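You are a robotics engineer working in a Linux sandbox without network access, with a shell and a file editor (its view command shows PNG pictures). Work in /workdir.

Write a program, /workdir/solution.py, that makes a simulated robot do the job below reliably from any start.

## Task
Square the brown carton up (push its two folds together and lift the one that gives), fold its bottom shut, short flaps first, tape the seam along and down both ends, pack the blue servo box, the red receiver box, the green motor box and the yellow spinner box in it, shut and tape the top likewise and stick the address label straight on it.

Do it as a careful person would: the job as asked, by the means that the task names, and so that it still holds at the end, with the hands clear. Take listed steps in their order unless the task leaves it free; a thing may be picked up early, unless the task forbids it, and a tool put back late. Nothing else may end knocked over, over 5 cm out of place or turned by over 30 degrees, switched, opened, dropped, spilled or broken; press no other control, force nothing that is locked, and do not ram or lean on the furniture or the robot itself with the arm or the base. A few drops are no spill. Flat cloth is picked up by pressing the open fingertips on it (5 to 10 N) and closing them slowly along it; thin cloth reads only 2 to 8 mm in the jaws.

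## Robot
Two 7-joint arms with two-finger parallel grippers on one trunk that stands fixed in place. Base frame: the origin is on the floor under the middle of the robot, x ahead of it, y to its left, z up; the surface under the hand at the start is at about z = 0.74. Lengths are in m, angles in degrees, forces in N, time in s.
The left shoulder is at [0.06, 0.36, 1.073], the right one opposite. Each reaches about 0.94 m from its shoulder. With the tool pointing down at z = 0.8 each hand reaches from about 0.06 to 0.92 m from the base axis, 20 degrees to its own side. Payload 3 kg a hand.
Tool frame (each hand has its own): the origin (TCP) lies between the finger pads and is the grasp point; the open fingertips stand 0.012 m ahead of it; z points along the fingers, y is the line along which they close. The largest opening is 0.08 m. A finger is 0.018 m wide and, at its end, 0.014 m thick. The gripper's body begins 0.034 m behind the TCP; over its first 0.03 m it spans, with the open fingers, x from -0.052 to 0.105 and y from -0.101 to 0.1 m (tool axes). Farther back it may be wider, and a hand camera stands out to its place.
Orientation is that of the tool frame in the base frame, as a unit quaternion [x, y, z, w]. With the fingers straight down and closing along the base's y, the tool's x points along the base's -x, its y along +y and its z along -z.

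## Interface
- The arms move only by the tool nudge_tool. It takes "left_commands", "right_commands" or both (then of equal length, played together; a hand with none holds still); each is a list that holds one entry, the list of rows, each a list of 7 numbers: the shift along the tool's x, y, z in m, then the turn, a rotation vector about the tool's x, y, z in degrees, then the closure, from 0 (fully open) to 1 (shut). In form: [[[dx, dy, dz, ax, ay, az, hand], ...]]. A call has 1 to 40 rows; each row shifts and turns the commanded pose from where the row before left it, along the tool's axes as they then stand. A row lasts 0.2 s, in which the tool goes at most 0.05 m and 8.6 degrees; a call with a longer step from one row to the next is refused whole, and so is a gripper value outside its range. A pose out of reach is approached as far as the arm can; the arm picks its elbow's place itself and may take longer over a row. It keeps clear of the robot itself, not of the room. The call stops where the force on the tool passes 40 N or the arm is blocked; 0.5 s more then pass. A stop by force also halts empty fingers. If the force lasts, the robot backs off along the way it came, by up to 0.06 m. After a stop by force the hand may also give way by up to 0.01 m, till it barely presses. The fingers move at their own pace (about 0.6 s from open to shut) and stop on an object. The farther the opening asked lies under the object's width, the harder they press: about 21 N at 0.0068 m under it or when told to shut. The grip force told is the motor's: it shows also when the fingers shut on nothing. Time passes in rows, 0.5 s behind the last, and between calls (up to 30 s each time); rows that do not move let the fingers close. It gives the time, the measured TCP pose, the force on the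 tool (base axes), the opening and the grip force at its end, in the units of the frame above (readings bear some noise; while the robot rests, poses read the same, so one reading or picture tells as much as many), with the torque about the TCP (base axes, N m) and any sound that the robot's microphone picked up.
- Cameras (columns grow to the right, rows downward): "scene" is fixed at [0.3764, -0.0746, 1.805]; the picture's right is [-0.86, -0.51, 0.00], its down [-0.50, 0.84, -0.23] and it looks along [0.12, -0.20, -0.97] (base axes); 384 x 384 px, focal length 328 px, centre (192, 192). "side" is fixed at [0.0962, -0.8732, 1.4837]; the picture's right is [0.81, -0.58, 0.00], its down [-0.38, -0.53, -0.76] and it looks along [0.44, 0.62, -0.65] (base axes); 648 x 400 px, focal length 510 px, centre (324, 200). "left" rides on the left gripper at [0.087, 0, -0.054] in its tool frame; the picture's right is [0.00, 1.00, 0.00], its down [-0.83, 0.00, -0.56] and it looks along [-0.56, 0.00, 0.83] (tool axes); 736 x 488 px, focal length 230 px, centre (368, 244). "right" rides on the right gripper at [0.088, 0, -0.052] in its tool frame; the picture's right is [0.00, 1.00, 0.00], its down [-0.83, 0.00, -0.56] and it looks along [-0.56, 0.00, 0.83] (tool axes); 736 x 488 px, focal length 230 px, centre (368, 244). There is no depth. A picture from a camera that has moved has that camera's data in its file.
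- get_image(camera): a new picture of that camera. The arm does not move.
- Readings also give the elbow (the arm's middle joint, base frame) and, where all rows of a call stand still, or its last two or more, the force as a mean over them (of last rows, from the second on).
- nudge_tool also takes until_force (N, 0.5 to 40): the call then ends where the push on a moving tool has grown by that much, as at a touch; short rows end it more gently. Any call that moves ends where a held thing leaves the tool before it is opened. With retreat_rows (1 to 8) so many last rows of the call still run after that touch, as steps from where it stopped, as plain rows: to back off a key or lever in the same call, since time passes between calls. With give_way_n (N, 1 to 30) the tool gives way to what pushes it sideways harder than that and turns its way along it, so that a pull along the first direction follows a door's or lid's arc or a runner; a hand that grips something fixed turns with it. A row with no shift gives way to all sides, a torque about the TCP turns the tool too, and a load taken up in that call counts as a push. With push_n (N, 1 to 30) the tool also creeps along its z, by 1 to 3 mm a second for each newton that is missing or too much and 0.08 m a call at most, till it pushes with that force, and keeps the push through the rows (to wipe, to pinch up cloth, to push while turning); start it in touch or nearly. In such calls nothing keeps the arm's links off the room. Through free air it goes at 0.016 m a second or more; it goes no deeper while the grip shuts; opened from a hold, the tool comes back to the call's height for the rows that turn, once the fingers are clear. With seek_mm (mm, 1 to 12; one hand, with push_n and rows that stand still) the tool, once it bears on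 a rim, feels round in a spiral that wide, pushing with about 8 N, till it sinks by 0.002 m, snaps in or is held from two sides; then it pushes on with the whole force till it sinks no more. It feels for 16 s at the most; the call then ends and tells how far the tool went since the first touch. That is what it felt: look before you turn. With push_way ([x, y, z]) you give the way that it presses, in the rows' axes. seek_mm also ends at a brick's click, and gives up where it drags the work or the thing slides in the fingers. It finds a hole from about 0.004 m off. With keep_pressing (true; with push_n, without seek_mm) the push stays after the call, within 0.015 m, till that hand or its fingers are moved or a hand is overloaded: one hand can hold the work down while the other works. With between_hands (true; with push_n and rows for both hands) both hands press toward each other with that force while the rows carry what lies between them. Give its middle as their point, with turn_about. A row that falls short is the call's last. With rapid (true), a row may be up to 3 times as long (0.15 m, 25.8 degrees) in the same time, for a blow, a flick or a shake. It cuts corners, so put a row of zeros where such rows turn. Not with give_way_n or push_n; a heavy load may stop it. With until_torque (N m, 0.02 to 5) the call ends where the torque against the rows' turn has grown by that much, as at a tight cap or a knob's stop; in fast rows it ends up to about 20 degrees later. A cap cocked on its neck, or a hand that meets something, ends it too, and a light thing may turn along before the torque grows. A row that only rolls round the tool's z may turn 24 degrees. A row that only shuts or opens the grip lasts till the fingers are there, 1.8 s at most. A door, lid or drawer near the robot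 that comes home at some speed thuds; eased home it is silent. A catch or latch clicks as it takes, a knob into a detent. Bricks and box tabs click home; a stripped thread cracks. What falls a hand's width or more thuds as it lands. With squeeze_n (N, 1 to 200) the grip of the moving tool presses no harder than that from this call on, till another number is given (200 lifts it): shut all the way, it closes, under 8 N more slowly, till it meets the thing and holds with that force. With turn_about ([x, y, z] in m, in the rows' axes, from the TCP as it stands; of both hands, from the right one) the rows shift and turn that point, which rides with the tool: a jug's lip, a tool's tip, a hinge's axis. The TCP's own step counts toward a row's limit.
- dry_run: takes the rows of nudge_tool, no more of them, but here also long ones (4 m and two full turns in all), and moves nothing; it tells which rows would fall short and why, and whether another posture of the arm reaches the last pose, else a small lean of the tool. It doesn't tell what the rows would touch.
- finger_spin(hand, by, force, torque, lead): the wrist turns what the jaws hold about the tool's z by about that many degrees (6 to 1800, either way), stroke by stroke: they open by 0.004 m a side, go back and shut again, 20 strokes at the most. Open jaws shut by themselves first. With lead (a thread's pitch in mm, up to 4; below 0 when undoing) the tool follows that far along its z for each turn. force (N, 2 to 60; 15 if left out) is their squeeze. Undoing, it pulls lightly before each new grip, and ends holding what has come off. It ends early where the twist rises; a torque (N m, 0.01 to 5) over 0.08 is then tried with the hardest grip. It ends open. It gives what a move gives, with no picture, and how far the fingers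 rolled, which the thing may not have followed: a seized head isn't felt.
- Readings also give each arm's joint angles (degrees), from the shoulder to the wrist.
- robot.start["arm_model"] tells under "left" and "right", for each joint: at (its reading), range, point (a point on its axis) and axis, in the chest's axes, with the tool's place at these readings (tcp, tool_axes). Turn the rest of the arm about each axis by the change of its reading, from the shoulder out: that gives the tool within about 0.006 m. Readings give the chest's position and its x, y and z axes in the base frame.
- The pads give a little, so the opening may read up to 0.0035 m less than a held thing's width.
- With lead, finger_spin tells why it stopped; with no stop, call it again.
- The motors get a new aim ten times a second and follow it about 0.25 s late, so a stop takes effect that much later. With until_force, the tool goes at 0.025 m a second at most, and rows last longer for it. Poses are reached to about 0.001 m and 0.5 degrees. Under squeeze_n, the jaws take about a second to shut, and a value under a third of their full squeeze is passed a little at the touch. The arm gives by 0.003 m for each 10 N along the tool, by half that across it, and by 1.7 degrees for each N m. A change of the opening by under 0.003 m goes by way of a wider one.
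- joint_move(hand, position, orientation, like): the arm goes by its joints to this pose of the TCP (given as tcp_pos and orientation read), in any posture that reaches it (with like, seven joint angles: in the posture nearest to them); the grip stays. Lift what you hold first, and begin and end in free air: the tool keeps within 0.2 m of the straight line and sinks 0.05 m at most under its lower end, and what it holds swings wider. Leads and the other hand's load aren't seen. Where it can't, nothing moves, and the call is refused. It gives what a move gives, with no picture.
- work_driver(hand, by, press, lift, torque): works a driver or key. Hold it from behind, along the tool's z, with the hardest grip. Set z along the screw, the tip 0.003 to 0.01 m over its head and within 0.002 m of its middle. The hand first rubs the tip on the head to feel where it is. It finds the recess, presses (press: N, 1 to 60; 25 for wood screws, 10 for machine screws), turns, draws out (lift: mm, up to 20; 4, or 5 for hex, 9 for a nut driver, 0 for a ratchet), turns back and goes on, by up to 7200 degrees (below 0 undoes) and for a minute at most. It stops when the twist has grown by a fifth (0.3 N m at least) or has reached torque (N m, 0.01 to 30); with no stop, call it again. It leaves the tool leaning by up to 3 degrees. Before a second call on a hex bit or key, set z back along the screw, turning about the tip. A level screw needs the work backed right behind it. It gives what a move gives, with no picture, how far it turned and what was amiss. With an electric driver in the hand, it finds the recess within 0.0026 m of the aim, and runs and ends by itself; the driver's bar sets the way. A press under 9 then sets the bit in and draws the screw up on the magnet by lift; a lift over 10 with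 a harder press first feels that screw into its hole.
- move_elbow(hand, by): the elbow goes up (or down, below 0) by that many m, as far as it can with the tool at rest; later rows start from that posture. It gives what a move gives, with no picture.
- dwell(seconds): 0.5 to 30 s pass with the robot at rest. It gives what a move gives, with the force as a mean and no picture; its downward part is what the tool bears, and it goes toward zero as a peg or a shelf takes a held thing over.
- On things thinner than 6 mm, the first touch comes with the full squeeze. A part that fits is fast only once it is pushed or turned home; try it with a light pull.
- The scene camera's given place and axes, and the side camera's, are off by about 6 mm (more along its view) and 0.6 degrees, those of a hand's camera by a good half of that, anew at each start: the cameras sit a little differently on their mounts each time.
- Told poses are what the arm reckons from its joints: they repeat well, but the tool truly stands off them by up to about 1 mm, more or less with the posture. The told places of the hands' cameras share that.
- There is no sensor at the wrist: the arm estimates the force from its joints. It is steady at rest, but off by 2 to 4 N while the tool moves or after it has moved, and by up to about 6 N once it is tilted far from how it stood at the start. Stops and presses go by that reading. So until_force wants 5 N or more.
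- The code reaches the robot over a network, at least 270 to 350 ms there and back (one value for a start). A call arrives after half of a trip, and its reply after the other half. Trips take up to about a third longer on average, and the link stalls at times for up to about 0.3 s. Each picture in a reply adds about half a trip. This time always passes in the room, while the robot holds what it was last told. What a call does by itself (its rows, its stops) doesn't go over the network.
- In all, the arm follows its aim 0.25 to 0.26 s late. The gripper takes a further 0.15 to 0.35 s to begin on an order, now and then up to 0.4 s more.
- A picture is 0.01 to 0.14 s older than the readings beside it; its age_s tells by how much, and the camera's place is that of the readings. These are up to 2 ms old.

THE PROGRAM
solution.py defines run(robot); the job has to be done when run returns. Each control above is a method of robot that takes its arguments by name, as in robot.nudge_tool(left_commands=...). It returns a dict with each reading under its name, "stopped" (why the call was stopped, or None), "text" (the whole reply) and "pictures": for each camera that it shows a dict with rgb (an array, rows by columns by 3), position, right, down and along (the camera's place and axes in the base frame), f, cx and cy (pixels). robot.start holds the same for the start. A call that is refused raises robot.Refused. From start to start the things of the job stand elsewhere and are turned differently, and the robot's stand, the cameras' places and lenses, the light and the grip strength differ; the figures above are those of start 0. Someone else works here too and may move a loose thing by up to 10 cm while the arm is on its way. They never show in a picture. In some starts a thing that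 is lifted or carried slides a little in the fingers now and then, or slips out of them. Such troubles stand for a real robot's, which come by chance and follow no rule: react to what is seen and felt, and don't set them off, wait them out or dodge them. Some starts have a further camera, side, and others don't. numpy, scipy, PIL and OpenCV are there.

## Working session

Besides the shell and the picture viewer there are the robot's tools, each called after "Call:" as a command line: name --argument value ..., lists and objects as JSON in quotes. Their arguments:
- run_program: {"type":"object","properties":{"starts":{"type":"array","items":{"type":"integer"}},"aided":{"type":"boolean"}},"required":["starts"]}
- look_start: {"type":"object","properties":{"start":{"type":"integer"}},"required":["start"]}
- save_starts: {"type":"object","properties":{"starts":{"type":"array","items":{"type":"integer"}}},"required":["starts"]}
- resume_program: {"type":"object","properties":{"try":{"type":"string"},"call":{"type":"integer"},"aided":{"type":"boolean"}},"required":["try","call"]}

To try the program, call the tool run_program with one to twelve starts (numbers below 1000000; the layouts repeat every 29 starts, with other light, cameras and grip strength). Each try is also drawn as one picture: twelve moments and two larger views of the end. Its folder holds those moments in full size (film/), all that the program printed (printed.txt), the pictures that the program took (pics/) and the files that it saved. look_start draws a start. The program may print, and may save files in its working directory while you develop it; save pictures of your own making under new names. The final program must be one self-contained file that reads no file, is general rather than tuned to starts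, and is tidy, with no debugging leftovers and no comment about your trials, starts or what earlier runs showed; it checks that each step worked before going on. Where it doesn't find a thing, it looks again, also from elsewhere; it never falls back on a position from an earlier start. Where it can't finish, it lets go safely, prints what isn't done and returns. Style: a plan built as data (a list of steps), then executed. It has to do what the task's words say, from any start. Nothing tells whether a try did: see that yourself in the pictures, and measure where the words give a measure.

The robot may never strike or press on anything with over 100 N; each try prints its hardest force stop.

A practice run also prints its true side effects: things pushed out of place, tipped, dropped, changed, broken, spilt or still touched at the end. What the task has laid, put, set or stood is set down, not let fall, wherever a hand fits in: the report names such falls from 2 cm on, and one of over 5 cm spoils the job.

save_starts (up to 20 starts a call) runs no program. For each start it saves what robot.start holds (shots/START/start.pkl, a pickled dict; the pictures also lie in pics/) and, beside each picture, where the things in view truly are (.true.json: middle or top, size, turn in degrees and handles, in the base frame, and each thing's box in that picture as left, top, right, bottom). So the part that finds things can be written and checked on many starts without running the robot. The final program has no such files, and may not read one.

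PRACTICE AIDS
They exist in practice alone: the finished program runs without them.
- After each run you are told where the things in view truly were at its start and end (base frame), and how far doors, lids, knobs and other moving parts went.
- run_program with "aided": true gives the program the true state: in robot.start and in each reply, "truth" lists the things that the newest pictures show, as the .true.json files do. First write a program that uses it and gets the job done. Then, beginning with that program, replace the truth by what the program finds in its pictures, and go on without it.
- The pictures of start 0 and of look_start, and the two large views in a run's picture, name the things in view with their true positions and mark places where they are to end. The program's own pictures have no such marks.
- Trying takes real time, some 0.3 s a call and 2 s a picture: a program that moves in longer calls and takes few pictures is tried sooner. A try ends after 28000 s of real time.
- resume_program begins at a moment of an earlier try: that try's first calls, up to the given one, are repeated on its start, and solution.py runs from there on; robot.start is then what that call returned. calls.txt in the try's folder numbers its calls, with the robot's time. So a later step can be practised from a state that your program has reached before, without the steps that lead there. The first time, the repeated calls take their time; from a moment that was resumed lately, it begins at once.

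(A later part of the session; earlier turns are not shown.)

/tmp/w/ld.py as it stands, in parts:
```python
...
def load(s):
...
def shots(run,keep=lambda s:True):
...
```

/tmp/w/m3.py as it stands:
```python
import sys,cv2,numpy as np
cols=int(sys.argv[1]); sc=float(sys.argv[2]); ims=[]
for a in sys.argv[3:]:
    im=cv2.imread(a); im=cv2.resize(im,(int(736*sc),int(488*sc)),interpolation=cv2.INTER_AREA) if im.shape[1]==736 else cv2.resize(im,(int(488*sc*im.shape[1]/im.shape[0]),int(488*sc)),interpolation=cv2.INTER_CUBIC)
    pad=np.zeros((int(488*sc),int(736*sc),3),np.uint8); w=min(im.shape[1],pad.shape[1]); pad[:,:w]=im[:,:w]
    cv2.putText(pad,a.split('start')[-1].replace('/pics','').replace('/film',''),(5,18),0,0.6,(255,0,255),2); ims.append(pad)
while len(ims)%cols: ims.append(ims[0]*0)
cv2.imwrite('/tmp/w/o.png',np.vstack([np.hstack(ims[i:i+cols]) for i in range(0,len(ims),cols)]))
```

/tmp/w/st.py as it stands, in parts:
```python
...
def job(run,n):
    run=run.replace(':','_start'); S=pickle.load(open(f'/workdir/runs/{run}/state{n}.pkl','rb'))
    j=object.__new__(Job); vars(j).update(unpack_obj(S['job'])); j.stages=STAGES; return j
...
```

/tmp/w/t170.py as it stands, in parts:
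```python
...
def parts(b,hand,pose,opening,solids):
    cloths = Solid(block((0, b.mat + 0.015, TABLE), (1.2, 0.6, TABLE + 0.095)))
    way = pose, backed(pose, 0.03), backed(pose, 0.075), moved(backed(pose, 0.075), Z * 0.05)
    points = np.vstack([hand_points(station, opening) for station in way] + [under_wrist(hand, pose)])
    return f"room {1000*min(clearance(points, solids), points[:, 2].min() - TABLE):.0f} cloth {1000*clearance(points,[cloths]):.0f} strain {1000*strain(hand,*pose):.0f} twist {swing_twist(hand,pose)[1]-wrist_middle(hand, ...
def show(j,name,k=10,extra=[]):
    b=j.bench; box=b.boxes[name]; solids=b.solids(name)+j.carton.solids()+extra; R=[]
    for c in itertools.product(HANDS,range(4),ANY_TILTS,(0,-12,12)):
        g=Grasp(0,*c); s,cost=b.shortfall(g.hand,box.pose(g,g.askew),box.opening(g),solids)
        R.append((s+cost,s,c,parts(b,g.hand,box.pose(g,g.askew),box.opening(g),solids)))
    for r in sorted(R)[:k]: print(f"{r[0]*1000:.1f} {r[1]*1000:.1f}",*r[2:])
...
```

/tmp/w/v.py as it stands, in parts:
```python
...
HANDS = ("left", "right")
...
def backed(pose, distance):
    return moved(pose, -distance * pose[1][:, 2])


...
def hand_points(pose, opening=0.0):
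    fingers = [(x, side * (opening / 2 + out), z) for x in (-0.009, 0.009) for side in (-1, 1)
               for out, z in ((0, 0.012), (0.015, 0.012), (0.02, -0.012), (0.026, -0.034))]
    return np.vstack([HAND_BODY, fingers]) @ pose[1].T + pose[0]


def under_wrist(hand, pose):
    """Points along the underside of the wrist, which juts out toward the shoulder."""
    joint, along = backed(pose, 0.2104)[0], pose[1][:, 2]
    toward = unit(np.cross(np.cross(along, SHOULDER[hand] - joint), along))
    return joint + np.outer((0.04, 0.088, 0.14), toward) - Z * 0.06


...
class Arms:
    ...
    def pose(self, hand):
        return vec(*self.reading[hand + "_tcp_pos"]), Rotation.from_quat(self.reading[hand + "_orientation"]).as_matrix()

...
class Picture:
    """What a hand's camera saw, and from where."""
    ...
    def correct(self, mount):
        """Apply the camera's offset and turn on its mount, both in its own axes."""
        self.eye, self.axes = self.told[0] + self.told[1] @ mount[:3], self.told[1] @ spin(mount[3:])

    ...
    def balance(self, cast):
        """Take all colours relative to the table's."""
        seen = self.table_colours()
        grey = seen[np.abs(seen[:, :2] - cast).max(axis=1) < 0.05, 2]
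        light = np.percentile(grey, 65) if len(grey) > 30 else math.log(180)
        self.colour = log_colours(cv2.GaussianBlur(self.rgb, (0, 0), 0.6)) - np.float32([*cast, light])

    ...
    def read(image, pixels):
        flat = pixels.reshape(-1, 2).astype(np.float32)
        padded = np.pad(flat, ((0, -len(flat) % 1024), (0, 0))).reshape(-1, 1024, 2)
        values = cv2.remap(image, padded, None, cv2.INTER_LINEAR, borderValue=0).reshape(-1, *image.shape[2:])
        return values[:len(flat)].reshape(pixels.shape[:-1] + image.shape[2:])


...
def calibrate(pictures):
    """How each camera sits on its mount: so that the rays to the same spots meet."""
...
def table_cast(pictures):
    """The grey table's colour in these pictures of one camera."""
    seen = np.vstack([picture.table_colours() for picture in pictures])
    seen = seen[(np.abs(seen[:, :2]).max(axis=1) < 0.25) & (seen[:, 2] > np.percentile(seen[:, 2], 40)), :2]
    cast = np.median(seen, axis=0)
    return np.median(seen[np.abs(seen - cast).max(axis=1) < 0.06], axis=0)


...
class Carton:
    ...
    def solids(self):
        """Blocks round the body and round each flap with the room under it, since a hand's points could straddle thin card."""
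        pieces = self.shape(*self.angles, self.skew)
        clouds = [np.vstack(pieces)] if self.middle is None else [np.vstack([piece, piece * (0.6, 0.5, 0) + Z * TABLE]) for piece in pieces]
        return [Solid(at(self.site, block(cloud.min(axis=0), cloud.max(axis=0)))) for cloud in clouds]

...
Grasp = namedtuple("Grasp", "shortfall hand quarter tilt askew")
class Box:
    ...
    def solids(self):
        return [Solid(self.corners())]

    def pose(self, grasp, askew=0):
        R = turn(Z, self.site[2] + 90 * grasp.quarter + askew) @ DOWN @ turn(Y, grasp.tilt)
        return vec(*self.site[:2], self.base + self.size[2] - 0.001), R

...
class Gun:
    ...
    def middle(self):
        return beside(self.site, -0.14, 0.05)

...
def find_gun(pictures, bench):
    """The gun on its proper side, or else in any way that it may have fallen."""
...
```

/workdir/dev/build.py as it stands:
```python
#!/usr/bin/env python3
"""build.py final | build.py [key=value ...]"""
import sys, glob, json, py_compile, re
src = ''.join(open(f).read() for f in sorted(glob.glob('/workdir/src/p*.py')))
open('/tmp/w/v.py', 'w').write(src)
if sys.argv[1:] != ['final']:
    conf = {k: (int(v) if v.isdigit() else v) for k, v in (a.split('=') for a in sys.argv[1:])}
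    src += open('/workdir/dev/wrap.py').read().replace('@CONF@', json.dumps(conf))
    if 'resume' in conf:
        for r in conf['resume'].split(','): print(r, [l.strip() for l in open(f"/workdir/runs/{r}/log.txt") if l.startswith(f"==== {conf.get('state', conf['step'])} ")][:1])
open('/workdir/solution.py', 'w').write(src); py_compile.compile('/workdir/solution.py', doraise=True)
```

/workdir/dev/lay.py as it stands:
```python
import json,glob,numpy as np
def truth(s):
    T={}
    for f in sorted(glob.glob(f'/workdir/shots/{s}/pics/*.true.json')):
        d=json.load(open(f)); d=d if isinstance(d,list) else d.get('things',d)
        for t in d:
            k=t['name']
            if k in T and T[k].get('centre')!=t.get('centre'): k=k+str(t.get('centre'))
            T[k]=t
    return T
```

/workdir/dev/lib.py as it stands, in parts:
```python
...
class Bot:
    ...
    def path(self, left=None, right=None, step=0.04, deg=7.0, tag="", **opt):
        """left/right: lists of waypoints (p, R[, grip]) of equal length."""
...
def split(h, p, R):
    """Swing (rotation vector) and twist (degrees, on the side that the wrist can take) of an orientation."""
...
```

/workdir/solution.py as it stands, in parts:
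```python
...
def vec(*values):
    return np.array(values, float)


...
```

View /tmp/w/a.png

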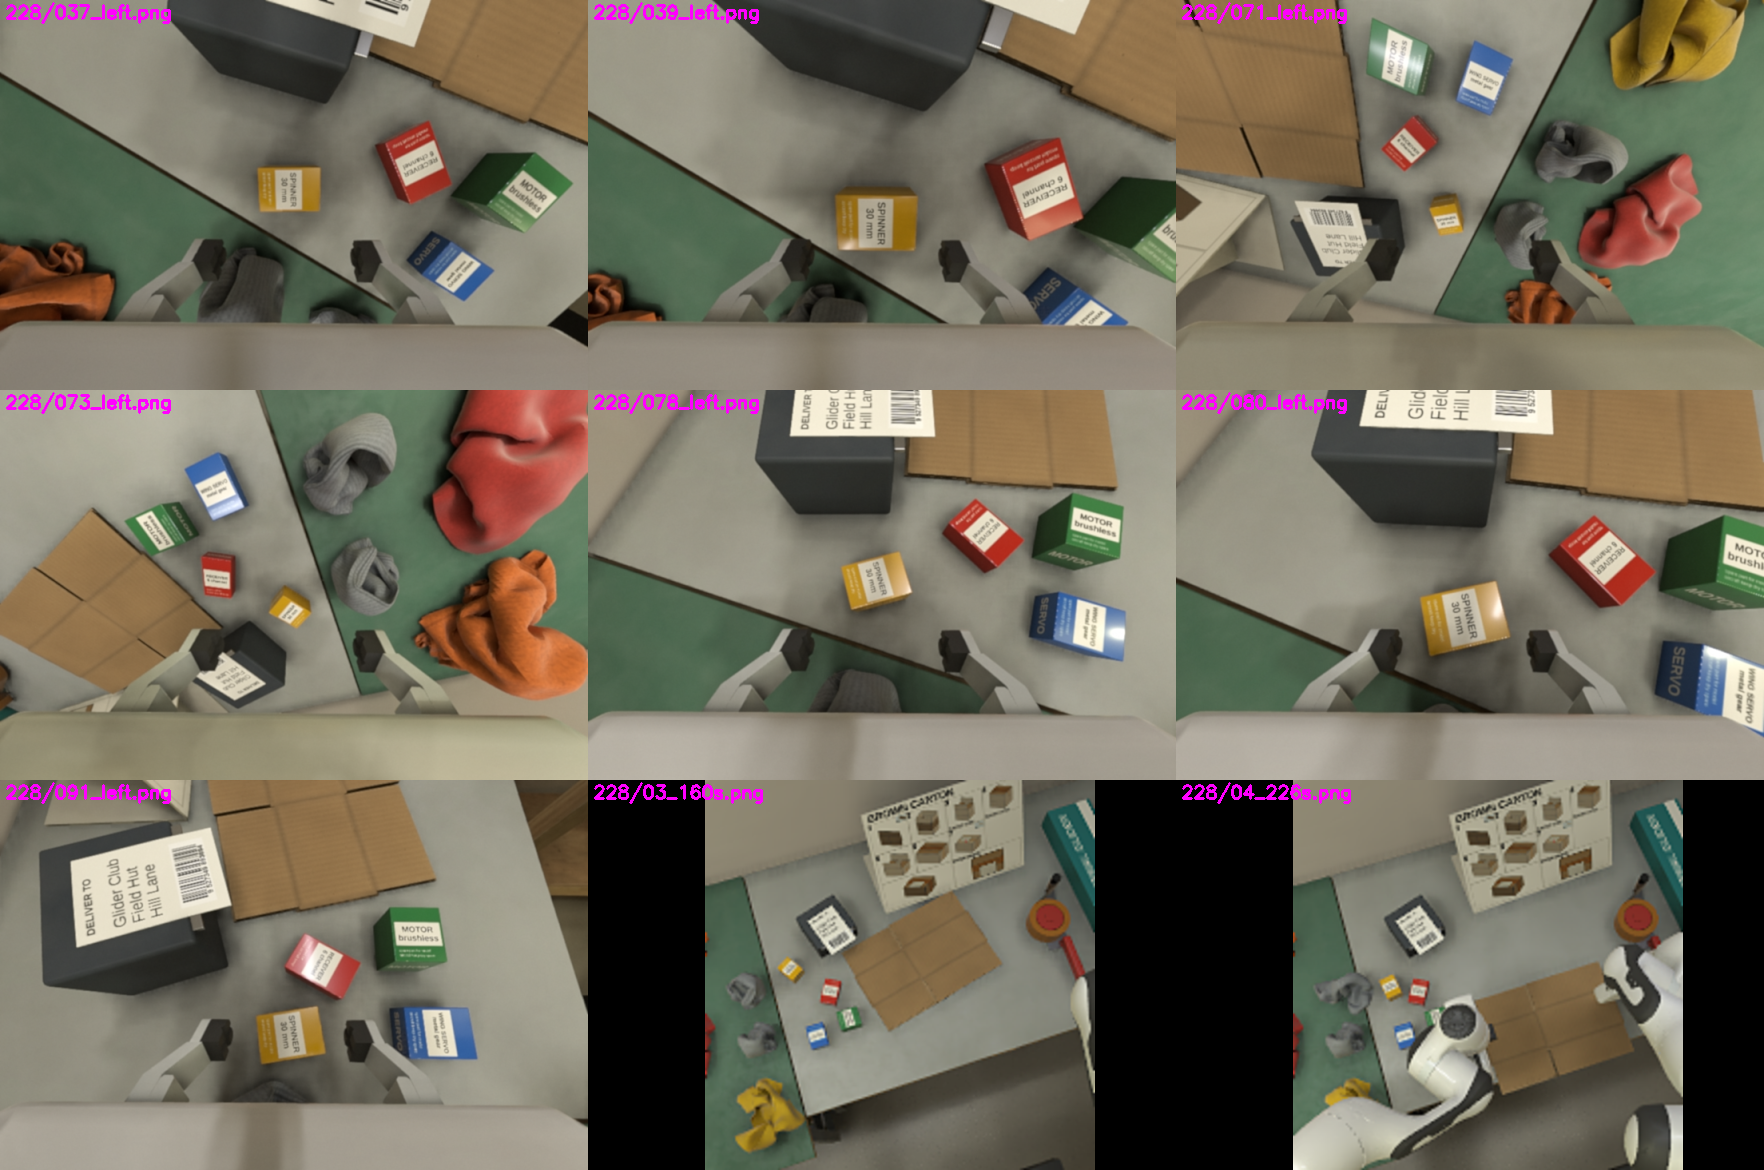

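```bash
cd /tmp/w; cat ld.py; cat > t200.py <<'E'
from ld import *
import json
def tool(f):
    s=json.load(open(f)); r,d,a,p=[np.array(s[k]) for k in ('right','down','along','position')]
    y=r; x=-0.83*d-0.56*a; z=-0.56*d+0.83*a
    R=np.array([x/np.linalg.norm(x),y,z/np.linalg.norm(z)]).T
    return p-R@np.array([0.087,0,-0.054]),R
for n in (37,39,78,80,91):
    p,R=tool(f'/workdir/runs/102_start228/pics/{n:03d}_left.json')
    print(n,p.round(3),'x',R[:,0].round(2),'z',R[:,2].round(2))
    for back in (0.03,) if n in(39,80) else (-0.06,) if n==91 else ():
        q=p+R[:,2]*back if back>0 else p+Z*back
        pts=hand_points((q,R),0.05); w=under_wrist('left',(q,R))
        o=pts[pts[:,1]>0.08]; print('  at',q.round(3),'lowest over mat',o[o[:,2].argsort()[:4]].round(3).tolist(),'wrist',w.round(3).tolist())
E
python3 t200.py; cd /workdir; ls shots | head -50; python3 - <<'E'
import json,glob
for f in sorted(glob.glob('/workdir/shots/*/pics/000_scene.true.json'))[:1]:
    print(open(f).read()[:2500])
E
```

```text
from v import *
import pickle,time,sys,os
sys.path.insert(0,'/workdir/dev')
from lay import truth
np.set_printoptions(precision=3,suppress=True,linewidth=160)
GUN={0:(0.632,-0.641,7),4:(0.608,-0.72,32),25:(0.704,-0.701,-2),27:(0.566,-0.613,-5)}
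FLAT={4:dict(centre=(0.534,-0.374),yaw=-77)}
def err(a,b,per=360): return np.r_[(a[:2]-b[:2])*1000,wrap(a[2]-b[2],per)]
def load(s):
    S=pickle.load(open(f'/workdir/runs/048_start{s}/survey.pkl','rb'))
    P=[Picture(o['hand'],o['shot'],0.08,np.zeros(6)) for o in S]
    f=f'm{s}.pkl'
    if not os.path.exists(f): pickle.dump(calibrate(P),open(f,'wb'))
    m=pickle.load(open(f,'rb')); P=[Picture(o['hand'],o['shot'],0.08,m[o['hand']]) for o in S]
    for h in HANDS:
        Q=[p for p in P if p.hand==h]
        for p in Q: p.correct(m[h])
        c=table_cast(Q)
        for p in Q: p.balance(c)
    return P,truth(s)
def draw(p,models,free=True):
    im=p.rgb.astype(np.uint8).copy()
    if free: im[(p.free-cv2.erode(p.free,np.ones((3,3))))>0]=(0,255,255)
    for m in models:
        _,_,pts=outline(p,m,3)
        for u,v in pts: im[int(round(v)),int(round(u))]=(255,0,255)
    return im
def shots(run,keep=lambda s:True):
    import glob
    run=run.replace(':','_start'); d=(glob.glob(f'/workdir/runs/{run}')+glob.glob(f'/workdir/runs/{run}*'))[0]
    D=pickle.load(open(d+'/shots.pkl','rb')); out=[]
    for s in filter(keep,D['shots']):
        raw=s['shot']['rgb']
        if isinstance(raw,tuple): raw=np.fromfile(d+'/shots.bin',np.uint8,raw[1],offset=raw[0])
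        sh={**s['shot'],'rgb':cv2.imdecode(raw,cv2.IMREAD_COLOR)}
        p=Picture(s['hand'],sh,s['reading'][s['hand']+'_width'],D['mounts'][s['hand']]); p.balance(D['casts'][s['hand']]); p.meta=s; out.append(p)
    return out
def thing(T,name): return next((t for t in T or [] if t['name'].startswith(name)),None)
37 [0.805 0.03  0.841] x [ 0.5  -0.78  0.37] z [ 0.2  -0.31 -0.93]
39 [0.814 0.017 0.799] x [ 0.52 -0.77  0.37] z [ 0.2  -0.31 -0.93]
  at [0.82  0.008 0.771] lowest over mat [[0.891, 0.089, 0.797], [0.84, 0.086, 0.822], [0.884, 0.099, 0.827], [0.856, 0.08, 0.827]] wrist [[0.741, 0.083, 0.895], [0.696, 0.096, 0.881], [0.648, 0.109, 0.866]]
78 [0.804 0.057 0.822] x [ 0.21 -0.67  0.71] z [ 0.21 -0.68 -0.7 ]
80 [0.815 0.025 0.791] x [ 0.24 -0.65  0.72] z [ 0.25 -0.67 -0.7 ]
  at [0.822 0.005 0.77 ] lowest over mat [[0.773, 0.091, 0.789], [0.803, 0.102, 0.789], [0.854, 0.092, 0.794], [0.809, 0.087, 0.805]] wrist [[0.731, 0.141, 0.848], [0.684, 0.135, 0.836], [0.634, 0.129, 0.824]]
91 [ 0.765 -0.014  0.829] x [ 0.   -0.69  0.72] z [ 0.   -0.72 -0.69]
  at [ 0.765 -0.014  0.769] lowest over mat [[0.749, 0.084, 0.787], [0.781, 0.084, 0.787], [0.765, 0.097, 0.813], [0.705, 0.08, 0.816]] wrist [[0.724, 0.139, 0.854], [0.677, 0.141, 0.852], [0.625, 0.143, 0.849]]
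0
1
10
11
12
13
14
15
16
17
18
19
2
20
21
22
23
24
25
26
27
28
3
4
5
6
7
8
9
{"time_s": 0.0, "things": [{"name": "brown carton", "centre": [0.53, -0.314, 0.742], "size": [0.21, 0.101, 0.004], "yaw": -112.0, "tilt": 0, "foot_top_z": [0.74, 0.743]}, {"name": "blue servo box", "centre": [0.617, 0.014, 0.754], "size": [0.045, 0.06, 0.028], "yaw": -11.0, "tilt": 0, "foot_top_z": [0.74, 0.768], "box": [99, 239, 124, 259]}, {"name": "brown carton inside", "top": [0.488, -0.297, 0.818], "size": [0.198, 0.138], "yaw": -112.0}, {"name": "red receiver box", "centre": [0.419, -0.001, 0.752], "size": [0.042, 0.065, 0.024], "yaw": -63.0, "tilt": 0, "foot_top_z": [0.74, 0.764], "box": [156, 272, 179, 287]}, {"name": "green motor box", "centre": [0.431, -0.121, 0.76], "size": [0.048, 0.055, 0.04], "yaw": -125.0, "tilt": 0, "foot_top_z": [0.74, 0.78], "box": [173, 232, 194, 255]}, {"name": "yellow spinner box", "centre": [0.526, -0.017, 0.758], "size": [0.04, 0.055, 0.036], "yaw": 164.0, "tilt": 0, "foot_top_z": [0.74, 0.776], "box": [131, 246, 152, 267]}, {"name": "address label", "centre": [0.74, -0.131, 0.815], "size": [0.076, 0.114, 0.0], "yaw": -69.0, "tilt": 0, "foot_top_z": [0.814, 0.816], "box": [79, 174, 120, 204]}, {"name": "grey sock", "centre": [0.561, 0.13, 0.769], "corners": [[0.531, 0.168, 0.758], [0.535, 0.095, 0.745], [0.61, 0.112, 0.752], [0.585, 0.178, 0.748]], "top_z": 0.832, "own_corners": [[0.535, 0.095, 0.745], [0.59, 0.147, 0.749], [0.548, 0.166, 0.75], [0.593, 0.171, 0.75]], "lies_open": 0.21, "neck": [0.559, 0.091, 0.775]}, {"name": "grey sock", "centre": [0.705, 0.126, 0.771], "corners": [[0.677, 0.094, 0.753], [0.733, 0.093, 0.771], [0.739, 0.18, 0.744], [0.657, 0.148, 0.754]], "top_z": 0.835, "own_corners": [[0.659, 0.146, 0.743], [0.695, 0.106, 0.754], [0.713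, 0.134, 0.741], [0.73, 0.181, 0.742]], "lies_open": 0.22, "neck": [0.713, 0.139, 0.83]}, {"name": "brown carton back wall", "centre": [0.474, -0.453, 0.751], "moves": "turns", "axis": [-0.93, 0.37, 0.0], "pivot": [0.435, -0.55, 0.749], "now": 178.0, "shut_open": [90.0, 0.0], "box": [189, 127, 257, 182]}, {"name": "brown carton right wall", "centre": [0.463, -0.481, 0.744], "moves": "turns", "axis": [-0.93, 0.37, 0.0], "pivot": [0.491, -0.411, 0.743], "now": 2.0, "shut_open": [90.0, 0.0]}, {"name": "brown carton back bottom flap", "centre": [0.391, -0.42, 0.751], "handles": [[0.351, -0.44, 0.751]], "moves": "turns", "axis": [-0.37, -0.93, 0.0], "pivot": [0.427, -0.434, 0.751], "now": 0.0, "shut_open": [90.0, 0.0], "box": [209, 146, 270, 199]}, {"name": "brown carto
```

```bash
cd /workdir; for d in runs/*_start*; do s=${d##*start}; s=${s%%[^0-9]*}; if [ $((s%29)) = 25 ] || [ $((s%29)) = 11 ]; then echo $d $((s%29)) $(ls $d | grep -c state) $(tail -1 $d/printed.txt | cut -c1-60); fi; done; cat /tmp/w/t170.py /tmp/w/st.py; sed -n '/^def wrist_turn/,/^def strain/p' src/p1_base.py; grep -n "LONGEST\|SHORTEST\|^POSTURE\|^GUN_POSTURE\|^PARK" src/p*.py | head; sed -n '/^def blend/,/^def /p' src/p1_base.py
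```

```text
runs/047_start25 25 0 KeyError: 'left_tcp_pos'
runs/048_start25 25 0 ['stopped', 'text', 'taken', 'pictures'] 15.6 [[21.1, 12.6,
runs/056_start25 25 2 FAILED at 1 call 38
runs/057_start25 25 3 Not done: make room; bring the flat carton into reach; squar
runs/058_start25 25 21 Not done: take the label; stick the label on; press it on; c
runs/065_start25 25 5 The carton is packed, taped and labelled.
runs/072_start25 25 2 Not done: experiment
runs/073_start25 25 2 Not done: experiment
runs/074_start40 11 26 The carton is packed, taped and labelled.
runs/086_start83 25 27 The carton is packed, taped and labelled.
runs/088_start98 11 27 The carton is packed, taped and labelled.
runs/095_start156 11 27 The carton is packed, taped and labelled.
runs/095_start170 25 27 The carton is packed, taped and labelled.
runs/102_start214 11 0 Not done: tape the top; take the label; stick the label on;
runs/102_start228 25 0 The carton is packed, taped and labelled.
from st import *
def parts(b,hand,pose,opening,solids):
    cloths = Solid(block((0, b.mat + 0.015, TABLE), (1.2, 0.6, TABLE + 0.095)))
    way = pose, backed(pose, 0.03), backed(pose, 0.075), moved(backed(pose, 0.075), Z * 0.05)
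    points = np.vstack([hand_points(station, opening) for station in way] + [under_wrist(hand, pose)])
    return f"room {1000*min(clearance(points, solids), points[:, 2].min() - TABLE):.0f} cloth {1000*clearance(points,[cloths]):.0f} strain {1000*strain(hand,*pose):.0f} twist {swing_twist(hand,pose)[1]-wrist_middle(hand,pose):.0f}"
def show(j,name,k=10,extra=[]):
    b=j.bench; box=b.boxes[name]; solids=b.solids(name)+j.carton.solids()+extra; R=[]
    for c in itertools.product(HANDS,range(4),ANY_TILTS,(0,-12,12)):
        g=Grasp(0,*c); s,cost=b.shortfall(g.hand,box.pose(g,g.askew),box.opening(g),solids)
        R.append((s+cost,s,c,parts(b,g.hand,box.pose(g,g.askew),box.opening(g),solids)))
    for r in sorted(R)[:k]: print(f"{r[0]*1000:.1f} {r[1]*1000:.1f}",*r[2:])
if __name__=='__main__':
    j=job('095:170',1); print(f(j.bench.boxes['yellow'].site),j.bench.misses); j.bench.misses=[]; j.bench.boxes['blue'].site=vec(.637,-.016,90); show(j,'yellow',14)
    j=job('095:167',17); j.bench.misses=[];print(f(j.bench.boxes['yellow'].site)); j.bench.boxes['yellow'].site=vec(.842,-.015,90); show(j,'yellow',14)
from ld import *
import v,glob
def unpack_obj(o):
    if isinstance(o, tuple) and len(o)==3 and isinstance(o[0],str) and isinstance(o[2],dict):
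        x = object.__new__(getattr(v,o[1])); vars(x).update({k: unpack_obj(w) for k, w in o[2].items()}); return x
    return {k: unpack_obj(w) for k, w in o.items()} if isinstance(o, dict) else o
STAGES=stages()
def job(run,n):
    run=run.replace(':','_start'); S=pickle.load(open(f'/workdir/runs/{run}/state{n}.pkl','rb'))
    j=object.__new__(Job); vars(j).update(unpack_obj(S['job'])); j.stages=STAGES; return j
ALL=sorted([d.split('/')[-1].replace('_start',':') for d in glob.glob('/workdir/runs/08[689]_*') if not d.endswith('104')],key=lambda r:int(r.split(':')[1])%29)
def lay(r): return int(r.split(':')[1])%29
def f(s): return f"{s[0]*1000:.0f},{s[1]*1000:.0f},{s[2]:.0f}"
def wrist_turn(hand, pose):
    return abs(swing_twist(hand, pose)[1] - wrist_middle(hand, pose))


def wrist_middle(hand, pose):
    x, y, _ = pose[0] - 0.21 * pose[1][:, 2] - SHOULDER[hand]
    return math.degrees(math.atan2(y, x)) + 45


def blend(hand, first, last, count=10):
    (swing0, twist0), (swing1, twist1) = swing_twist(hand, first), swing_twist(hand, last)
    return [(first[0] + (last[0] - first[0]) * k,
             spin(swing0 + (swing1 - swing0) * k) @ turn(Z, twist0 + (twist1 - twist0) * k) @ DOWN)
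            for k in np.linspace(0, 1, count + 1)]


def stretch(hand, p, R):
    """How far the forearm's end is from the shoulder at these poses."""
    along = R[..., 2]
    wrist = p - 0.2104 * along - SHOULDER[hand]
    return np.hypot(np.sum(wrist * along, axis=-1), np.linalg.norm(np.cross(wrist, along), axis=-1) - 0.088)


def strain(hand, p, R):
src/p1_base.py:22:SHORTEST, LONGEST = 0.212, 0.69
src/p1_base.py:191:    return np.maximum(length - LONGEST, SHORTEST - length)
src/p6_job.py:6:PARK = {"left": (vec(0.35, 0.35, 1.1), DOWN), "right": (vec(0.45, -0.62, 1.1), DOWN)}
src/p6_job.py:7:POSTURE = {"left": (0, -50, 0, 157, 0, 74, 0), "right": (-33, -15, 0, 130, 0, 65, -33)}
src/p6_job.py:9:GUN_POSTURE = (0, -18, -31, 130, -10, 65, -26)
src/p6_job.py:66:        return next((pose for pose in poses if stretch("right", *pose) > SHORTEST - 0.01), poses[-1])
def blend(hand, first, last, count=10):
    (swing0, twist0), (swing1, twist1) = swing_twist(hand, first), swing_twist(hand, last)
    return [(first[0] + (last[0] - first[0]) * k,
             spin(swing0 + (swing1 - swing0) * k) @ turn(Z, twist0 + (twist1 - twist0) * k) @ DOWN)
            for k in np.linspace(0, 1, count + 1)]


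def stretch(hand, p, R):
```

```bash
cd /tmp/w; (cd /workdir; cp solution.py /tmp/w/keep.py; python3 dev/build.py attempts=7 >/dev/null; cp /tmp/w/keep.py solution.py); cat > t201.py <<'E'
from t170 import *
for r in ('095:170','086:83'):
    j=job(r,1); b=j.bench; print(r,b.front,b.mat,b.leaflet,f(b.feeder.site),{k:f(v.site) for k,v in b.boxes.items()})
j=job('095:170',1); b=j.bench; b.misses=[]; b.boxes['yellow'].site=vec(.823,.005,123)
show(j,'yellow',22)
E
python3 t201.py; grep -n "joint 7" /workdir/runs/*/printed.txt | cut -c1-220 | tail -20; python3 - <<'E'
import pickle
S=pickle.load(open('/workdir/shots/0/start.pkl','rb'))
for j in S['arm_model']['left']['joints'] if isinstance(S['arm_model']['left'],dict) and 'joints' in S['arm_model']['left'] else [S['arm_model']['left']]: print(j)
E
```

```text
095:170 0.44600000000000023 0.06800000000000023 0.9080000000000001 876,-129,18 {'blue': '561,-169,163', 'red': '733,-78,61', 'green': '646,-105,178', 'yellow': '822,4,124'}
086:83 0.44800000000000023 0.06800000000000023 0.9080000000000001 879,-130,18 {'blue': '562,-170,163', 'red': '736,-79,61', 'green': '648,-105,-0', 'yellow': '824,4,303'}
6.6 4.2 ('left', 0, 22, 0) room 21 cloth -6 strain 14 twist 100
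7.9 4.8 ('left', 0, 34, -12) room 20 cloth -14 strain 6 twist 85
8.8 5.5 ('left', 0, 34, 0) room 20 cloth -16 strain -5 twist 98
9.0 5.6 ('left', 0, 22, 12) room 21 cloth -16 strain 8 twist 113
10.5 6.8 ('left', 0, 34, 12) room 20 cloth -19 strain -12 twist 112
11.2 7.4 ('left', 0, 46, -12) room 20 cloth -21 strain -5 twist 83
13.8 11.7 ('left', 0, 22, -12) room 21 cloth -4 strain 22 twist 87
14.0 9.5 ('left', 0, 46, 12) room 20 cloth -27 strain -23 twist 111
14.2 9.6 ('left', 0, 46, 0) room 20 cloth -27 strain -17 twist 97
21.1 17.8 ('right', 1, 46, -12) room -8 cloth -14 strain -21 twist 129
22.2 18.6 ('right', 1, 34, -12) room -8 cloth -17 strain -12 twist 130
23.3 19.4 ('right', 1, 22, -12) room -7 cloth -20 strain 9 twist 130
26.9 23.8 ('right', 1, 46, 0) room -12 cloth -2 strain -21 twist 144
27.9 24.7 ('right', 1, 34, 0) room -12 cloth -6 strain -12 twist 144
27.9 24.8 ('right', 1, 22, 0) room -11 cloth -11 strain 9 twist 143
28.6 25.5 ('left', 2, -12, 12) room 21 cloth -14 strain 33 twist -66
30.8 29.1 ('left', 0, 10, 0) room 22 cloth 1 strain 41 twist 102
33.2 30.2 ('left', 0, 10, 12) room 22 cloth -12 strain 38 twist 114
34.0 33.3 ('left', 0, 10, -12) room 22 cloth 11 strain 45 twist 89
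34.1 30.5 ('left', 2, -12, 0) room 21 cloth -18 strain 36 twist -79
37.6 34.5 ('right', 1, 22, 12) room -11 cloth 3 strain 12 twist 156
38.9 36.7 ('right', 3, -12, 12) room -6 cloth -2 strain 37 twist -25
/workdir/runs/029_start10/printed.txt:3:   SHORT ['left hand out of reach, approached as far as the arm can: row 5 (row 5: joint 7 at its end (1 is at the shoulder); short by 0.002 m and 3.0 degrees)']
/workdir/runs/029_start10/printed.txt:7:   SHORT ['left hand out of reach, approached as far as the arm can: row 1 (row 1: joint 7 at its end (1 is at the shoulder); short by 0.005 m and 7.0 degrees)']
/workdir/runs/029_start10/printed.txt:10:   SHORT ['left hand out of reach, approached as far as the arm can: row 1 (row 1: joint 7 at its end (1 is at the shoulder); short by 0.005 m and 7.0 degrees)']
/workdir/runs/029_start10/printed.txt:13:   SHORT ['left hand out of reach, approached as far as the arm can: row 1 (row 1: joint 7 at its end (1 is at the shoulder); short by 0.006 m and 7.0 degrees)']
/workdir/runs/029_start10/printed.txt:16:   SHORT ['left hand out of reach, approached as far as the arm can: row 1 (row 1: joint 7 at its end (1 is at the shoulder); short by 0.007 m and 7.0 degrees)']
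/workdir/runs/029_start10/printed.txt:19:   SHORT ['left hand out of reach, approached as far as the arm can: row 1 (row 1: joint 7 at its end (1 is at the shoulder); short by 0.008 m and 7.0 degrees)']
/workdir/runs/031_start10/printed.txt:24:   SHORT ['right hand out of reach, approached as far as the arm can: row 13 (row 13: joint 7 at its end (1 is at the shoulder); short by 0.003 m and 1.0 degrees)']
/workdir/runs/057_start25/printed.txt:2:While trying to make room: left hand out of reach, approached as far as the arm can: row 1 (row 1: joint 7 at its end (1 is at the shoulder); short by 0.009 m and 0.0 degrees)
/workdir/runs/057_start25/printed.txt:3:While trying to make room: left hand out of reach, approached as far as the arm can: row 1 (row 1: joint 7 at its end (1 is at the shoulder); short by 0.008 m and 0.0 degrees)
/workdir/runs/057_start25/printed.txt:4:While trying to make room: left hand out of reach, approached as far as the arm can: row 1 (row 1: joint 7 at its end (1 is at the shoulder); short by 0.009 m and 0.0 degrees)
/workdir/runs/057_start25/printed.txt:5:While trying to make room: left hand out of reach, approached as far as the arm can: row 1 (row 1: joint 7 at its end (1 is at the shoulder); short by 0.009 m and 0.0 degrees)
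/workdir/runs/095_start170/printed.txt:1:While trying to make room: left hand out of reach, approached as far as the arm can: row 1 (row 1: joint 7 at its end (1 is at the shoulder); short by 0.014 m and 0.0 degrees)
/workdir/runs/102_start228/printed.txt:1:While trying to make room: left hand out of reach, approached as far as the arm can: row 1 (row 1: joint 7 at its end (1 is at the shoulder); short by 0.014 m and 0.0 degrees)
{'at': [26.77, 13.05, 5.14, 107.23, -1.33, 59.79, 32.49], 'range': [[-164.0, 164.0], [-99.0, 99.0], [-164.0, 164.0], [6.0, 174.0], [-164.0, 164.0], [-33.0, 179.0], [-209.0, 119.0]], 'point': [[0.06, 0.36, 0.0], [0.06, 0.36, 0.0], [0.1237, 0.3279, 0.3078], [0.1919, 0.2852, 0.2893], [0.5079, 0.0865, 0.1672], [0.5079, 0.0865, 0.1672], [0.5822, 0.0393, 0.0602]], 'axis': [[0.0, 0.0, -1.0], [0.4503, 0.8929, 0.0], [-0.2017, 0.1017, -0.9742], [0.5265, 0.85, -0.0202], [-0.7291, 0.4636, 0.5035], [0.5365, 0.8439, -0.0001], [0.0003, 0.0, 1.0]], 'slides': [False, False, False, False, False, False, False], 'tcp': [0.5821, 0.0393, -0.0398], 'tool_axes': [[-1.0, -0.0008, 0.0003], [-0.0008, 1.0, 0.0], [-0.0003, 0.0, -1.0]]}
```

```bash
cd /tmp/w; cat > t202.py <<'E'
from t170 import *
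import json
T=json.load(open('/workdir/shots/25/pics/000_scene.true.json'))['things']
for t in T:
    if 'corners' in t: print(t['name'],t['centre'],t['top_z'],t['corners'])
j=job('095:170',1); b=j.bench; b.misses=[]; box=b.boxes['yellow']; box.site=vec(.823,.005,123)
for c in [('left',0,22,0),('left',0,22,12),('left',0,28,0),('left',0,28,-12),('left',0,28,12),('left',0,34,-12),('left',0,34,0),('left',0,34,12),('left',0,46,0),('left',0,46,-12),('left',0,46,12),('right',1,34,-12)]:
    g=Grasp(0,*c); pose=box.pose(g,g.askew)
    pts=np.vstack([hand_points(backed(pose,d),0.062) for d in (0,0.015,0.03,0.05)]+[under_wrist(g.hand,pose)])
    d=np.linalg.norm(pts-vec(.805,.126,.785),axis=1).min()-0.047
    print(c,f'{d*1000:.0f}',parts(b,g.hand,pose,0.062,b.solids('yellow')))
E
python3 t202.py; grep -n "GRASP\|grasp\|TROUBLE" /workdir/runs/095_start170/log.txt | head -10 | cut -c1-200; ./c 095 170 1 8 3 260
```

```text
yellow polishing cloth [0.483, 0.151, 0.763] 0.813 [[0.408, 0.211, 0.792], [0.437, 0.073, 0.741], [0.572, 0.145, 0.741], [0.541, 0.21, 0.777]]
grey sock [0.661, 0.13, 0.769] 0.832 [[0.631, 0.168, 0.758], [0.635, 0.095, 0.745], [0.71, 0.112, 0.752], [0.685, 0.178, 0.748]]
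('left', 0, 22, 0) 10 room 21 cloth -6 strain 14 twist 100
('left', 0, 22, 12) 10 room 21 cloth -16 strain 8 twist 113
('left', 0, 28, 0) 5 room 20 cloth -11 strain 3 twist 99
('left', 0, 28, -12) 0 room 20 cloth -9 strain 13 twist 86
('left', 0, 28, 12) 5 room 20 cloth -18 strain -3 twist 112
('left', 0, 34, -12) -7 room 20 cloth -14 strain 6 twist 85
('left', 0, 34, 0) 0 room 20 cloth -16 strain -5 twist 98
('left', 0, 34, 12) -1 room 20 cloth -19 strain -12 twist 112
('left', 0, 46, 0) -9 room 20 cloth -27 strain -17 twist 97
('left', 0, 46, -12) -23 room 20 cloth -21 strain -5 twist 83
('left', 0, 46, 12) -15 room 20 cloth -27 strain -23 twist 111
('right', 1, 34, -12) -1 room -8 cloth -17 strain -12 twist 130
27:   TROUBLE OutOfReach('left hand out of reach, approached as far as the arm can: row 1 (row 1: joint 7 at its end (1 is at the shoulder); short by 0.014 m and 0.
[23] nudge set_down:1544 t56 |R 636,-17,766 F-1,0,1 w69.9
[24] nudge set_down:1546 t58 |R 636,-17,825 F-1,0,-0 w69.9
   FIT blue 637,-15 -89.9 q0.49 d 0,1 0.1
[26] nudge pick:1522 t66 |L 805,26,844 F2,1,-3 w77.1 |R 449,-621,1099 F-1,0,-0 w69.9
   FIT yellow 823,5 123.8 q0.70 d 0,0 0.0
[28] nudge home_in:1513 t68 |L 816,13,803 F0,1,-2 w77.1
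   FIT yellow 823,6 123.7 q0.49 d -0,2 -0.1
[30] nudge home_in:1513 t70 |L 818,9,788 F-1,-1,-3 w77.1 <left hand out of reach, approached as far as the arm can: row 1 (row 1: joint 7 at its end (1 is at the shoulder); short by 0.014 m and 0.0 degrees)>
   TROUBLE OutOfReach('left hand out of reach, approached as far as the arm can: row 1 (row 1: joint 7 at its end (1 is at the shoulder); short by 0.014 m and 0.
   peak 4 {'lying': [0.54, -0.31, 0.0], 'bottom up': [0.565, -0.31, 5.0], 'top up': [0.555, -0.315, 5.0]}
==== 99 find the things again after call 30 cpu 20
[31] nudge let_go:2061 t72 |L 818,9,788 F-0,-1,-2 w77.1 |R 449,-621,1099 F-2,1,-0 w69.9
```

```bash
cd /workdir; ls runs/102_start214/pics | grep png | sed -n '135,175p' | tr '\n' ' '; R=runs/102_start214/pics; python3 - <<'E'
import glob,os
fs=sorted(glob.glob('/workdir/runs/102_start214/pics/*.png'))
print([os.path.basename(f)[:-4] for f in fs if 490<=int(os.path.basename(f)[:3])<=600])
E
```

```text
478_left.png 479_right.png 481_left.png 482_right.png 484_left.png 485_right.png 487_left.png 488_right.png 490_left.png 491_right.png 493_right.png 495_right.png 513_left.png 514_right.png 516_left.png 517_right.png 519_left.png 520_right.png 522_left.png 523_right.png 525_left.png 526_right.png 528_right.png 531_right.png 547_left.png 548_right.png 550_left.png 551_right.png 554_left.png 555_right.png 557_left.png 558_right.png 560_left.png 561_right.png 563_right.png 565_right.png 583_left.png 584_right.png 586_left.png 587_right.png 589_left.png ['490_left', '491_right', '493_right', '495_right', '513_left', '514_right', '516_left', '517_right', '519_left', '520_right', '522_left', '523_right', '525_left', '526_right', '528_right', '531_right', '547_left', '548_right', '550_left', '551_right', '554_left', '555_right',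 '557_left', '558_right', '560_left', '561_right', '563_right', '565_right', '583_left', '584_right', '586_left', '587_right', '589_left', '590_right', '592_left', '593_right', '595_left', '596_right', '598_right', '600_right']
```

```bash
cd /workdir; R=runs/102_start214/pics; python3 /tmp/w/m3.py 3 0.8 $R/465_right.png $R/488_right.png $R/491_right.png $R/493_right.png $R/495_right.png $R/528_right.png $R/531_right.png runs/102_start214/film/$(ls runs/102_start214/film | tail -3 | head -1) runs/102_start214/film/$(ls runs/102_start214/film | tail -1); ls runs/102_start214/film; cat > /tmp/w/t203.py <<'E'
from st import *
import json
D=pickle.load(open('/workdir/runs/095_start156/shots.pkl','rb'))
def pic(n,run='102_start214',w=0.08):
    f=glob.glob(f'/workdir/runs/{run}/pics/{n:03d}_*.png')[0]; h=f.split('_')[-1][:-4]
    sh=json.load(open(f[:-4]+'.json')); sh['rgb']=cv2.imread(f)[...,::-1]
    return Picture(h,sh,w,np.zeros(6))
P0=[pic(n) for n in (2,3,6,7,9,10,13,14) if glob.glob(f'/workdir/runs/102_start214/pics/{n:03d}_*.png')]
m=calibrate(P0)
for p in P0: p.correct(m[p.hand])
casts={h:table_cast([p for p in P0 if p.hand==h]) for h in HANDS}
def pic2(n):
    p=pic(n); p.correct(m[p.hand]); p.balance(casts[p.hand]); return p
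j=job('095:156',20); b=j.bench
print(b.front,b.mat,b.leaflet,f(b.feeder.site),f(b.gun.site),f(j.carton.site))
for ns in ((493,495),(528,531),(563,565)):
    g,q=find_gun([pic2(n) for n in ns],b); print(ns,f(g.site),g.lie,g.quarter,round(q,2),g.middle())
pickle.dump((g.site,g.lie),open('/tmp/w/g214.pkl','wb'))
E
cd /tmp/w; python3 t203.py
```

```text
00_0s.png
01_56s.png
02_102s.png
03_155s.png
04_234s.png
05_334s.png
06_537s.png
07_745s.png
08_973s.png
09_1137s.png
10_1332s.png
11_1556s.png
0.44600000000000023 -0.02999999999999986 0.8960000000000001 806,-139,-10 824,-732,25 549,-312,3
(493, 495) 900,-487,-99 (-184, -3, 0.767) -2 0.63 [  0.97   -0.356 -98.57 ]
(528, 531) 898,-487,-99 (-184, -3, 0.767) -2 0.66 [  0.97   -0.357 -99.294]
(563, 565) 900,-488,-99 (-184, -3, 0.767) -2 0.68 [  0.97   -0.357 -98.667]
```

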